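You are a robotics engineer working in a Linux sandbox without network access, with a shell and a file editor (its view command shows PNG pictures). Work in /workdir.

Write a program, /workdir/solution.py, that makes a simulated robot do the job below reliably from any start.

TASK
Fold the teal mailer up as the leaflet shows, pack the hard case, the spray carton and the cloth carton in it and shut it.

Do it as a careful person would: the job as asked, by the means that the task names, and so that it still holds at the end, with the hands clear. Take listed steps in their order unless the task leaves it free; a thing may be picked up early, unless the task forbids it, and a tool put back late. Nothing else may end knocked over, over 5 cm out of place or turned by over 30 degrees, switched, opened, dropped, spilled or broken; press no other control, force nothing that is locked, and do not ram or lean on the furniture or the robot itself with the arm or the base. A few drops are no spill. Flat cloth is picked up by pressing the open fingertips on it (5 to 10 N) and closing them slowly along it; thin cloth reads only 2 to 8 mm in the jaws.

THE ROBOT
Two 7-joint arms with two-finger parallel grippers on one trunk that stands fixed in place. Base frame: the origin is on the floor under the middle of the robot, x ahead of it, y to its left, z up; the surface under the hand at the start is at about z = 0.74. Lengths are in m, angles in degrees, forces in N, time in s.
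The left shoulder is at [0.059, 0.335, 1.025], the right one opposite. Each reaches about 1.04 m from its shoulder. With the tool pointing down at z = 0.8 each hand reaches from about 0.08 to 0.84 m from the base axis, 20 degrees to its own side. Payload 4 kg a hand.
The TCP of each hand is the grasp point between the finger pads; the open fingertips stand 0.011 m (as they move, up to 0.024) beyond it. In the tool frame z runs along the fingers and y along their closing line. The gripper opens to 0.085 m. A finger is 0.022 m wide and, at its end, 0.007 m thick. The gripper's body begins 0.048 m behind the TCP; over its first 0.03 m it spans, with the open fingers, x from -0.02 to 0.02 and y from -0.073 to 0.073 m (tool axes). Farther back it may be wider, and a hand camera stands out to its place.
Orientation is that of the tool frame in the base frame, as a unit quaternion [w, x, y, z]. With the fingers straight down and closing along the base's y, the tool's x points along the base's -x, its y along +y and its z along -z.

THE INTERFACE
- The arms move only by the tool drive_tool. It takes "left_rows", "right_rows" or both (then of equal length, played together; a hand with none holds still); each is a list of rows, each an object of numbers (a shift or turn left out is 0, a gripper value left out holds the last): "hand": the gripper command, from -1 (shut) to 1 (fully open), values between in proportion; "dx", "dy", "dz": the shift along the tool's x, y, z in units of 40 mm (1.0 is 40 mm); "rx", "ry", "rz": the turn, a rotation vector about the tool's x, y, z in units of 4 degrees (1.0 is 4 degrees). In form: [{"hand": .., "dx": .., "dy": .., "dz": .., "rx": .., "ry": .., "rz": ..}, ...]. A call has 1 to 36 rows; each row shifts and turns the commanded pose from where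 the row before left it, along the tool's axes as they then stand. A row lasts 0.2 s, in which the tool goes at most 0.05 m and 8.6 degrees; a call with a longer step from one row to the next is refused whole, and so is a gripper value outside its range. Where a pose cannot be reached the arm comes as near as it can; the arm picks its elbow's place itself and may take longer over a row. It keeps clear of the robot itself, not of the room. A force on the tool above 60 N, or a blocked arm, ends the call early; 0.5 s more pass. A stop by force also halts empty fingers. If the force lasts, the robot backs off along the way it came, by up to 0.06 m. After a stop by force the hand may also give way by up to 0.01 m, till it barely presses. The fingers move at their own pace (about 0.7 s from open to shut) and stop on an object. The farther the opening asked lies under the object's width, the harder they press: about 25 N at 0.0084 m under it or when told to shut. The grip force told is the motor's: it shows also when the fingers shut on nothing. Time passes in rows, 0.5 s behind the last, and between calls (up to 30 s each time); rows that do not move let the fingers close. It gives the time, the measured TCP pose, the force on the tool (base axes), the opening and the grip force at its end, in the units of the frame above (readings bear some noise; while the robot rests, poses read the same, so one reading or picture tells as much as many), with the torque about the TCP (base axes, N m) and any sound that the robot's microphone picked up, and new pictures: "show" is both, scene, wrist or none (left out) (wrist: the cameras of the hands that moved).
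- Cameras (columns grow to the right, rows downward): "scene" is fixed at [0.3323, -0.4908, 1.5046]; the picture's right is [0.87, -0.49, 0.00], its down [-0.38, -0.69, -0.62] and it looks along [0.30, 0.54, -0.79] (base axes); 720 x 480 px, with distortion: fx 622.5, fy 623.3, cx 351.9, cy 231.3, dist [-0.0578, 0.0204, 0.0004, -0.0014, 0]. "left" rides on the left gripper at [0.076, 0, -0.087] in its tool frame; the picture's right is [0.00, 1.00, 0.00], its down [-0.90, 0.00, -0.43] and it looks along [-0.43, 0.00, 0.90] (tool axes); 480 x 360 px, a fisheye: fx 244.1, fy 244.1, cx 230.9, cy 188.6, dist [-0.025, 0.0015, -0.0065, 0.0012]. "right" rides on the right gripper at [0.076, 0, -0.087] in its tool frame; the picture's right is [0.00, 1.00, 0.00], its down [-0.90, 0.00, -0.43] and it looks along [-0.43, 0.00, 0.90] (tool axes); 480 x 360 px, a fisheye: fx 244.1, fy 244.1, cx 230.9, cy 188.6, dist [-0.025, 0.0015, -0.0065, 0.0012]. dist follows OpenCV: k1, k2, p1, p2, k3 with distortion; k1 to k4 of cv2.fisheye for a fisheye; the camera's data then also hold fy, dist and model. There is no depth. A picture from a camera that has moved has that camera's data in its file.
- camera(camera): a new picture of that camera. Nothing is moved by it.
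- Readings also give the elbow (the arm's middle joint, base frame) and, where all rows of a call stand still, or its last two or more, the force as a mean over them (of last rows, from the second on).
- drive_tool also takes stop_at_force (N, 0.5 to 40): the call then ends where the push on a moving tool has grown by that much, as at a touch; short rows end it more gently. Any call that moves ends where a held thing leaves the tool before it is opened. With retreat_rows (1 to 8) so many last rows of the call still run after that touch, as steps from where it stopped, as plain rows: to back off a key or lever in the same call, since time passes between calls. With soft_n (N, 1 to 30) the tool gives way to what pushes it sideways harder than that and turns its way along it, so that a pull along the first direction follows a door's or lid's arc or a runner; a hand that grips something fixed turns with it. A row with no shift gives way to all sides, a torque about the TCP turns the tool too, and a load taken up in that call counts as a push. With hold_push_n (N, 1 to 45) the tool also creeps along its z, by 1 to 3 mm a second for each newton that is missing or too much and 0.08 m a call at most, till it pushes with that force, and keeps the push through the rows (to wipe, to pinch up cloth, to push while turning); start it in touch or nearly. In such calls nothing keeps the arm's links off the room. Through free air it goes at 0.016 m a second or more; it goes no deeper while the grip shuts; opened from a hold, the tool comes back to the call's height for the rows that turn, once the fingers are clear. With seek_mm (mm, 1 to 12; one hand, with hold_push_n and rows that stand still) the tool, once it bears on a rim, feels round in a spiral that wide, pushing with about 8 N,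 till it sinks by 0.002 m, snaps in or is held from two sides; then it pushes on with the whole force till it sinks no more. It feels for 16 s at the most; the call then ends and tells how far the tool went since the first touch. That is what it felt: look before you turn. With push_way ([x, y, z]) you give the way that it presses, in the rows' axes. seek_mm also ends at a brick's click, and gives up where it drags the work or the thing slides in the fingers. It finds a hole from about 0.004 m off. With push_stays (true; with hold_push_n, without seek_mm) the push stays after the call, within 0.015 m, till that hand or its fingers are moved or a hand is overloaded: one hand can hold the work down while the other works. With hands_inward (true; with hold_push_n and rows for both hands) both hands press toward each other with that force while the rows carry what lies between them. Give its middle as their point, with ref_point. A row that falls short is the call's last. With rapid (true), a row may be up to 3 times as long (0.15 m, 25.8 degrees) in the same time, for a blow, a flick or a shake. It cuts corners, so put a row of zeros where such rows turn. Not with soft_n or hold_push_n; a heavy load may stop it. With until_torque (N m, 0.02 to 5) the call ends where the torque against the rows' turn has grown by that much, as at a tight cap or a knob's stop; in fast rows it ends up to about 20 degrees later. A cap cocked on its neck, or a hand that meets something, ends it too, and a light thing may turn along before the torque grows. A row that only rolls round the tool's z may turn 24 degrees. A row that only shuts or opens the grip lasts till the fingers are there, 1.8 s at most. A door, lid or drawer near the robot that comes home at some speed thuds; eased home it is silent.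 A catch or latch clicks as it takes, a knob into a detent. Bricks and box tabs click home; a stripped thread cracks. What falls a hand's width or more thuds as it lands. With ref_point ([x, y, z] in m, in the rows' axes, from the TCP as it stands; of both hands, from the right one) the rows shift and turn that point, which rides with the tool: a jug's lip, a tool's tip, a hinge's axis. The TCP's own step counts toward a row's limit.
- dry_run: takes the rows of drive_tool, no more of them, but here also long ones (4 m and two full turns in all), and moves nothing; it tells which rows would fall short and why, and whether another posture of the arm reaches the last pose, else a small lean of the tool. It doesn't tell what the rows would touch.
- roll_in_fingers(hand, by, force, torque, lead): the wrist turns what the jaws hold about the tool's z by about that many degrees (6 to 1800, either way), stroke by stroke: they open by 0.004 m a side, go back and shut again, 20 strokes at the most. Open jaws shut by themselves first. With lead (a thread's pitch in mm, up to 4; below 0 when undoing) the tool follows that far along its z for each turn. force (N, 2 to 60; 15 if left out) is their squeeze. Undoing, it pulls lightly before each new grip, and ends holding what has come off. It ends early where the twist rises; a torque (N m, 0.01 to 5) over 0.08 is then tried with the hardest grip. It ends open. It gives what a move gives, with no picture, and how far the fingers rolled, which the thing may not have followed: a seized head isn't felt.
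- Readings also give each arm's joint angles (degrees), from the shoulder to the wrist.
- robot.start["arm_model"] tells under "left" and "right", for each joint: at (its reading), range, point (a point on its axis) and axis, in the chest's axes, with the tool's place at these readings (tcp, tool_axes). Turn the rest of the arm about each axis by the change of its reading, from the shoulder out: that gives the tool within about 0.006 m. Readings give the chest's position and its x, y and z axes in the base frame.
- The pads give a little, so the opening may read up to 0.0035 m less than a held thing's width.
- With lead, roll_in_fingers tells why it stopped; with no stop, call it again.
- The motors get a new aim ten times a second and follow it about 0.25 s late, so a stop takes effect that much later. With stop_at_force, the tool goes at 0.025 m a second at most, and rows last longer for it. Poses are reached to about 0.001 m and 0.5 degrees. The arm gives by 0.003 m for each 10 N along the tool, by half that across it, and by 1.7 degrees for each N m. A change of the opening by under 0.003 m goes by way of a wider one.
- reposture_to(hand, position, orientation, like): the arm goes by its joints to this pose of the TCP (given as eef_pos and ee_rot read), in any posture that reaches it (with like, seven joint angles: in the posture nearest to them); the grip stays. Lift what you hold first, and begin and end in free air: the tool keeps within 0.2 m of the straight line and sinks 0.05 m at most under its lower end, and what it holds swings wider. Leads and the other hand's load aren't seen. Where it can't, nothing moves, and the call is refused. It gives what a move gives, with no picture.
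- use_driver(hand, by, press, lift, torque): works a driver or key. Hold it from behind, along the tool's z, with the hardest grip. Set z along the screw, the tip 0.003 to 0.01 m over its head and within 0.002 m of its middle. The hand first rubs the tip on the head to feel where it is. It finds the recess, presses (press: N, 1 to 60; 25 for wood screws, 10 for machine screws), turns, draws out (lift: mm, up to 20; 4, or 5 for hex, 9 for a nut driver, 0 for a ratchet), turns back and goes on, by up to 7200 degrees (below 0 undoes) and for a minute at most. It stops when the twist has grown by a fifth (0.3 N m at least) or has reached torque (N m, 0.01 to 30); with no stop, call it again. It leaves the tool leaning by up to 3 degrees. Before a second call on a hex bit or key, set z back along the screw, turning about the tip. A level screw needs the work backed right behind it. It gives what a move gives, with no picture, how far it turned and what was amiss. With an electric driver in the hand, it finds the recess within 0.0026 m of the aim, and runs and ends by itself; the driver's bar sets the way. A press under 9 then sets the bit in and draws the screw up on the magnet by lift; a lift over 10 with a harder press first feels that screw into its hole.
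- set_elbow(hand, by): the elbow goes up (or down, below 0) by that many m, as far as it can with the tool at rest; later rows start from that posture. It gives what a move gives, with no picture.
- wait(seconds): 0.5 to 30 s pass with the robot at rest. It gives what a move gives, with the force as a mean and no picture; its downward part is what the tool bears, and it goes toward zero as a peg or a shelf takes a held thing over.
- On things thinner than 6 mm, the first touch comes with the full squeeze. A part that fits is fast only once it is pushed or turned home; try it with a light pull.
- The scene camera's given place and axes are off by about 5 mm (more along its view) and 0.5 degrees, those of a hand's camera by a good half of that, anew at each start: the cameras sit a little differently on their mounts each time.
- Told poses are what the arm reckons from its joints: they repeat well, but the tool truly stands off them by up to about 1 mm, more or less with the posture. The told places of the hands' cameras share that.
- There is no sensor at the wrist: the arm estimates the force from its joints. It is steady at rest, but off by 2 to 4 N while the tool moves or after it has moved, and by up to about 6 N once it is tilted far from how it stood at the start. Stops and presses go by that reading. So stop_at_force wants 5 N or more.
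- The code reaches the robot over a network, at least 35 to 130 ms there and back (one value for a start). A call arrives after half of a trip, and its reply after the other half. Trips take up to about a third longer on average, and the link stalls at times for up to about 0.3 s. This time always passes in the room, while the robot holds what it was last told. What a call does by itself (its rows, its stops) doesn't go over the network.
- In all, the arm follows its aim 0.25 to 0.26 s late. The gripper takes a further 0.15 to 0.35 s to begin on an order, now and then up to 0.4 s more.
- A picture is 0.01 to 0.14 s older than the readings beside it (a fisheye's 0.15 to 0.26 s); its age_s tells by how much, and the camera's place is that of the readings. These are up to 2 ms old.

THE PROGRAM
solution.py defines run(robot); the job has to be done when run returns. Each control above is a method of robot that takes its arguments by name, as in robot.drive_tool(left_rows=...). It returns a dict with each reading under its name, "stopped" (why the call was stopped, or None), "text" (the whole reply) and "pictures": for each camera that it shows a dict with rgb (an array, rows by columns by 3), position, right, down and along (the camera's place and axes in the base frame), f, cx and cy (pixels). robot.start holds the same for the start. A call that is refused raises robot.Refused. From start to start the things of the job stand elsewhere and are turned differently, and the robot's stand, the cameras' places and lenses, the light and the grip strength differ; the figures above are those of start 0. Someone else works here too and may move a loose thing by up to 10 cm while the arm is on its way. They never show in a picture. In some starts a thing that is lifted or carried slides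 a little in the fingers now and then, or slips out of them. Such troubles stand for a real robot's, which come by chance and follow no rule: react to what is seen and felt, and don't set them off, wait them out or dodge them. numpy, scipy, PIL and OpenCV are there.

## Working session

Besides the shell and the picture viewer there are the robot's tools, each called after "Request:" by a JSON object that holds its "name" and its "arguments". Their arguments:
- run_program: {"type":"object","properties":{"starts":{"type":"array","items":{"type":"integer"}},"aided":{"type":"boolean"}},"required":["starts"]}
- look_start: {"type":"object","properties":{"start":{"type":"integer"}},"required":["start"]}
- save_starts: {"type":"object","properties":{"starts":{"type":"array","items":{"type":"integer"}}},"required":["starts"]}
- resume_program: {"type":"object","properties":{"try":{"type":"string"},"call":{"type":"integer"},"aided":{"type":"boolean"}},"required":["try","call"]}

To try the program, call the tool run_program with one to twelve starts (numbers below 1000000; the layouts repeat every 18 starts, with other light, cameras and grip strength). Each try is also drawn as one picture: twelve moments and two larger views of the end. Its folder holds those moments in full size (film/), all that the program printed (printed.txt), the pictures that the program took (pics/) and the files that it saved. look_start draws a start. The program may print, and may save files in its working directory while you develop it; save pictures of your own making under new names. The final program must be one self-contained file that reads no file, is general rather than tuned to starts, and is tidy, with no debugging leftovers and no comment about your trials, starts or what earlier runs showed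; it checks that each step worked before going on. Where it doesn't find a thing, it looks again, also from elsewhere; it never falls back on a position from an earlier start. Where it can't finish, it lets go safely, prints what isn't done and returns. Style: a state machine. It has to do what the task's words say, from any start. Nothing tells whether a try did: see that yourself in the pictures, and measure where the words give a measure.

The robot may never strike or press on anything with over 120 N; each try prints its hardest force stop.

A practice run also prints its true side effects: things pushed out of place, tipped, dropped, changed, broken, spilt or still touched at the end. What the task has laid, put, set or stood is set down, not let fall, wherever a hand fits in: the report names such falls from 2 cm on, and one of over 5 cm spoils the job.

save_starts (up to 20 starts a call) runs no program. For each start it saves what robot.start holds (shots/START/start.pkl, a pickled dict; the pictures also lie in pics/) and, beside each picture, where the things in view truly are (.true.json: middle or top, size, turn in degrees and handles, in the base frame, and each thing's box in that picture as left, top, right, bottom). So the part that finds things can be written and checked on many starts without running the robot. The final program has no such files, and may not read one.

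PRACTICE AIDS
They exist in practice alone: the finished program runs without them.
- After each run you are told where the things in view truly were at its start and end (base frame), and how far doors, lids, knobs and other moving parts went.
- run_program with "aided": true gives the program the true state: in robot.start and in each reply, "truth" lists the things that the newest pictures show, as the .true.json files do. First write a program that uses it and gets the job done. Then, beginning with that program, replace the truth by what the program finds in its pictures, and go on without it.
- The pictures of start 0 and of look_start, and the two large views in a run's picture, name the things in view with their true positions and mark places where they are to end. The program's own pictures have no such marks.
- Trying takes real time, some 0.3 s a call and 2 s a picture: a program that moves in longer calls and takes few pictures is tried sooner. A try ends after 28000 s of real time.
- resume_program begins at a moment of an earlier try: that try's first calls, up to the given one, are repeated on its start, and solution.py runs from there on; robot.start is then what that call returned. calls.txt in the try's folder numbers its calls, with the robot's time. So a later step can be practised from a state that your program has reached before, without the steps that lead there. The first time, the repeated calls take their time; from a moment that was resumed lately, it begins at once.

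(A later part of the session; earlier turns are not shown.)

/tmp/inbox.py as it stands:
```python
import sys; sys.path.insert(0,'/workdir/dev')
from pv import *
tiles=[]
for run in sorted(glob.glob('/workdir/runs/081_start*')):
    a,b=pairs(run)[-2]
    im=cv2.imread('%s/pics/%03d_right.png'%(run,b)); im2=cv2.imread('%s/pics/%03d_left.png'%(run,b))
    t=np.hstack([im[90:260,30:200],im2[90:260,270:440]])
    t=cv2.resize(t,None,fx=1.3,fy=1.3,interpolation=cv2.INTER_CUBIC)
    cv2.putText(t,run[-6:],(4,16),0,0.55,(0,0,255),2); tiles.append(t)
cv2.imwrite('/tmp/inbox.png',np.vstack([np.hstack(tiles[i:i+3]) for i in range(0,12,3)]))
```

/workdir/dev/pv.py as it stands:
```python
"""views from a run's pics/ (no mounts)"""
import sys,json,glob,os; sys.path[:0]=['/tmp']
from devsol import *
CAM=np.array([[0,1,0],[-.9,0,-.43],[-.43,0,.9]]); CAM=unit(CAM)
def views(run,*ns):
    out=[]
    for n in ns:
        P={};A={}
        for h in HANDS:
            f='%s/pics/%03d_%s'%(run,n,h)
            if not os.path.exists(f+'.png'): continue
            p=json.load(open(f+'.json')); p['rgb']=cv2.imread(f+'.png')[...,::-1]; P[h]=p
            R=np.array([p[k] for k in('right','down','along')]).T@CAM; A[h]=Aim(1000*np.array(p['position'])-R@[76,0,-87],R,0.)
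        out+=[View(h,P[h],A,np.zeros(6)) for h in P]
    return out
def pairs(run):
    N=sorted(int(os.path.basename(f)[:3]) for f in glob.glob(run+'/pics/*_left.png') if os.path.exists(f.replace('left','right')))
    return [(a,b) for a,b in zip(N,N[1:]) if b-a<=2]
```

View /tmp/inbox.png

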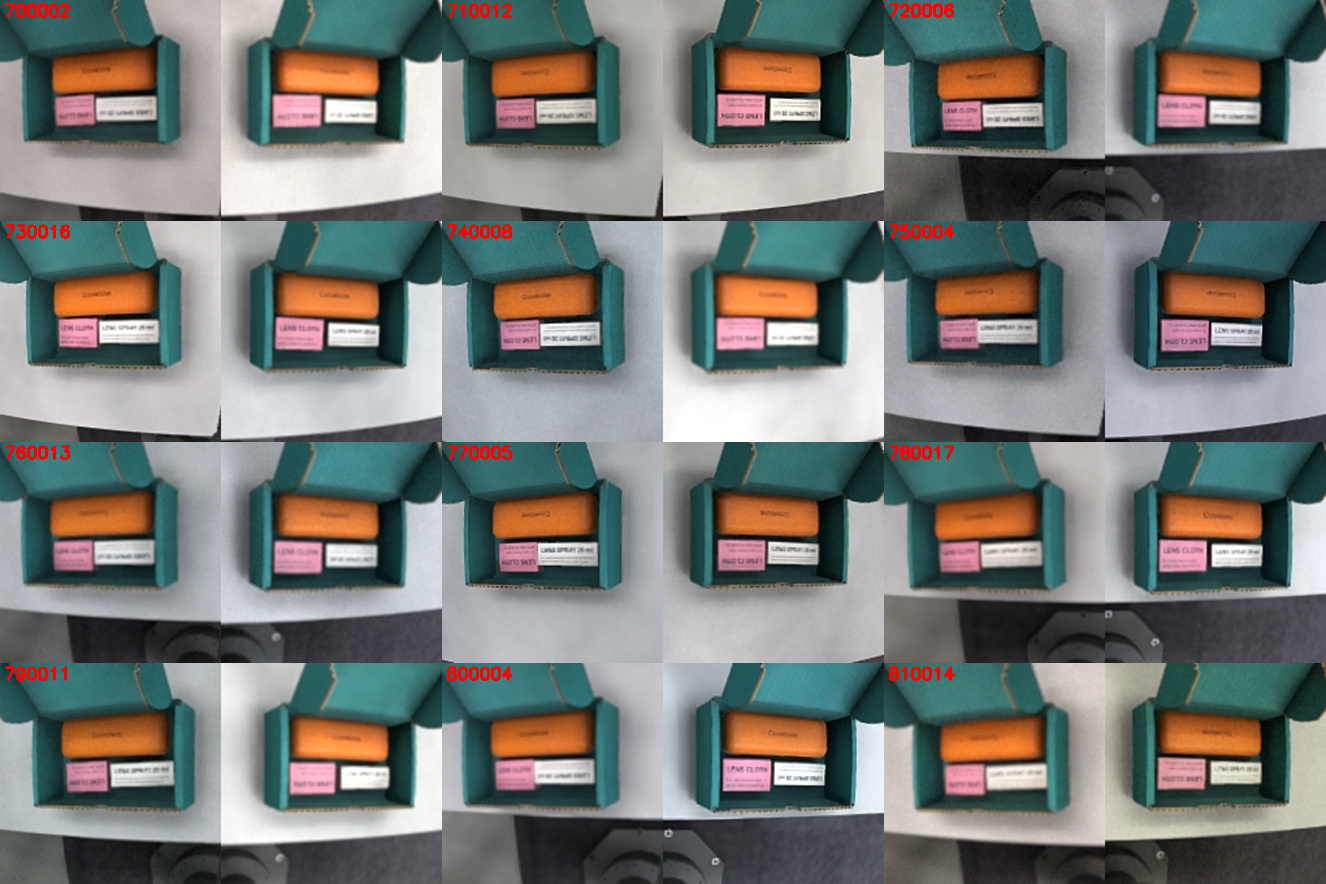

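```bash
cd /workdir && sed 's/pairs(run)\[-2\]/pairs(run)[-1]/; s#/tmp/inbox.png#/tmp/shut.png#' /tmp/inbox.py > /tmp/shut.py && OMP_NUM_THREADS=1 python3 /tmp/shut.py; grep -H . runs/081_start*/printed.txt | grep -v "folded, packed and shut"; grep -nE "open\(|pickle|truth|imwrite" solution.py; cmp solution.py dev/final_081.py && echo "solution.py unchanged"
```

```text
runs/081_start730016/printed.txt:Trouble while packing the spray carton: the spray carton is not in the fingers
runs/081_start760013/printed.txt:Trouble while laying the blank straight: the cloth carton is not in the fingers
runs/081_start800004/printed.txt:Trouble while locking the left side: the right hand has no hold of the card
runs/081_start810014/printed.txt:Trouble while packing the hard case: stopped in row 7 (left hand): the held thing left the tool; the commanded pose is now the measured one
solution.py unchanged
```

View /tmp/shut.png

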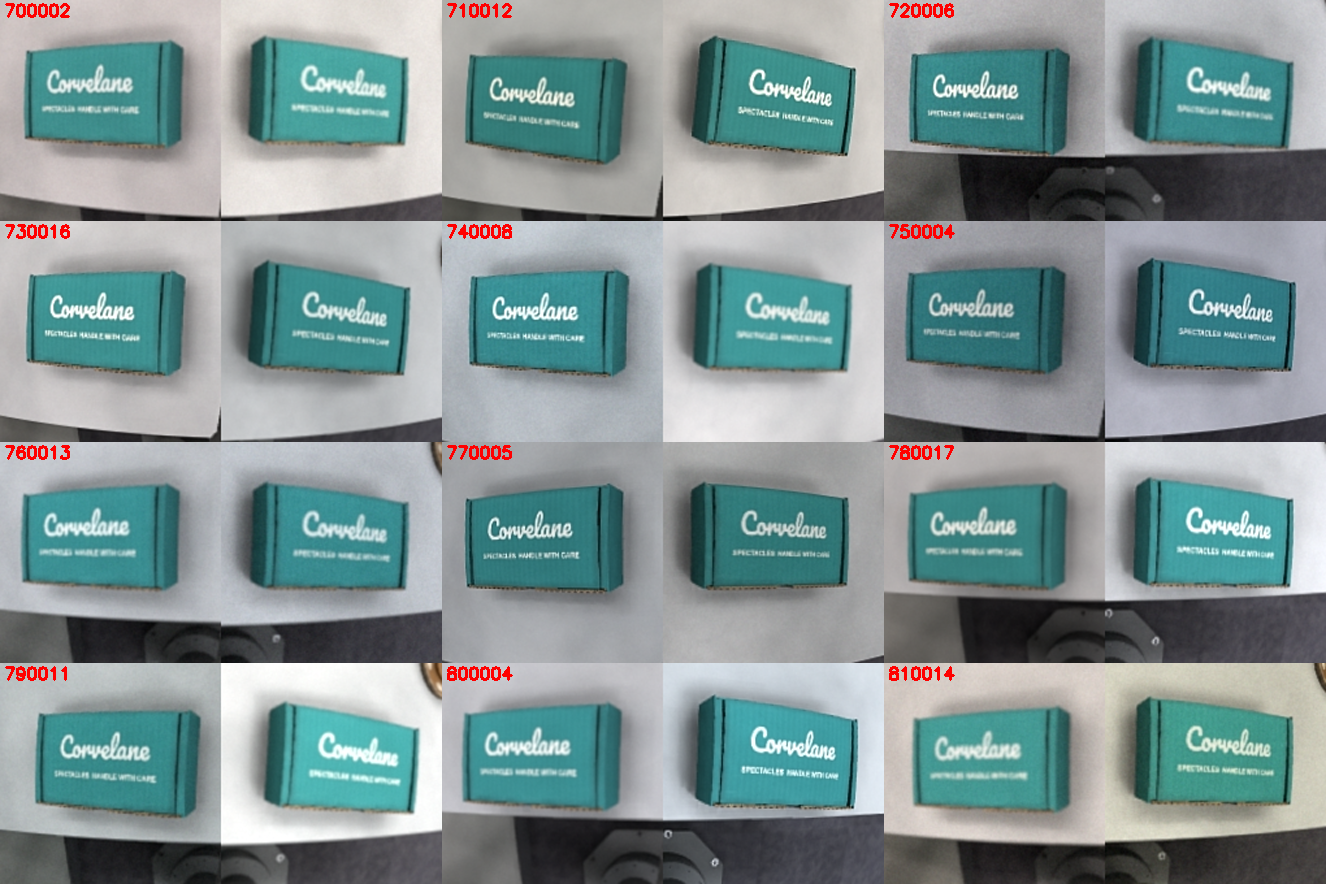

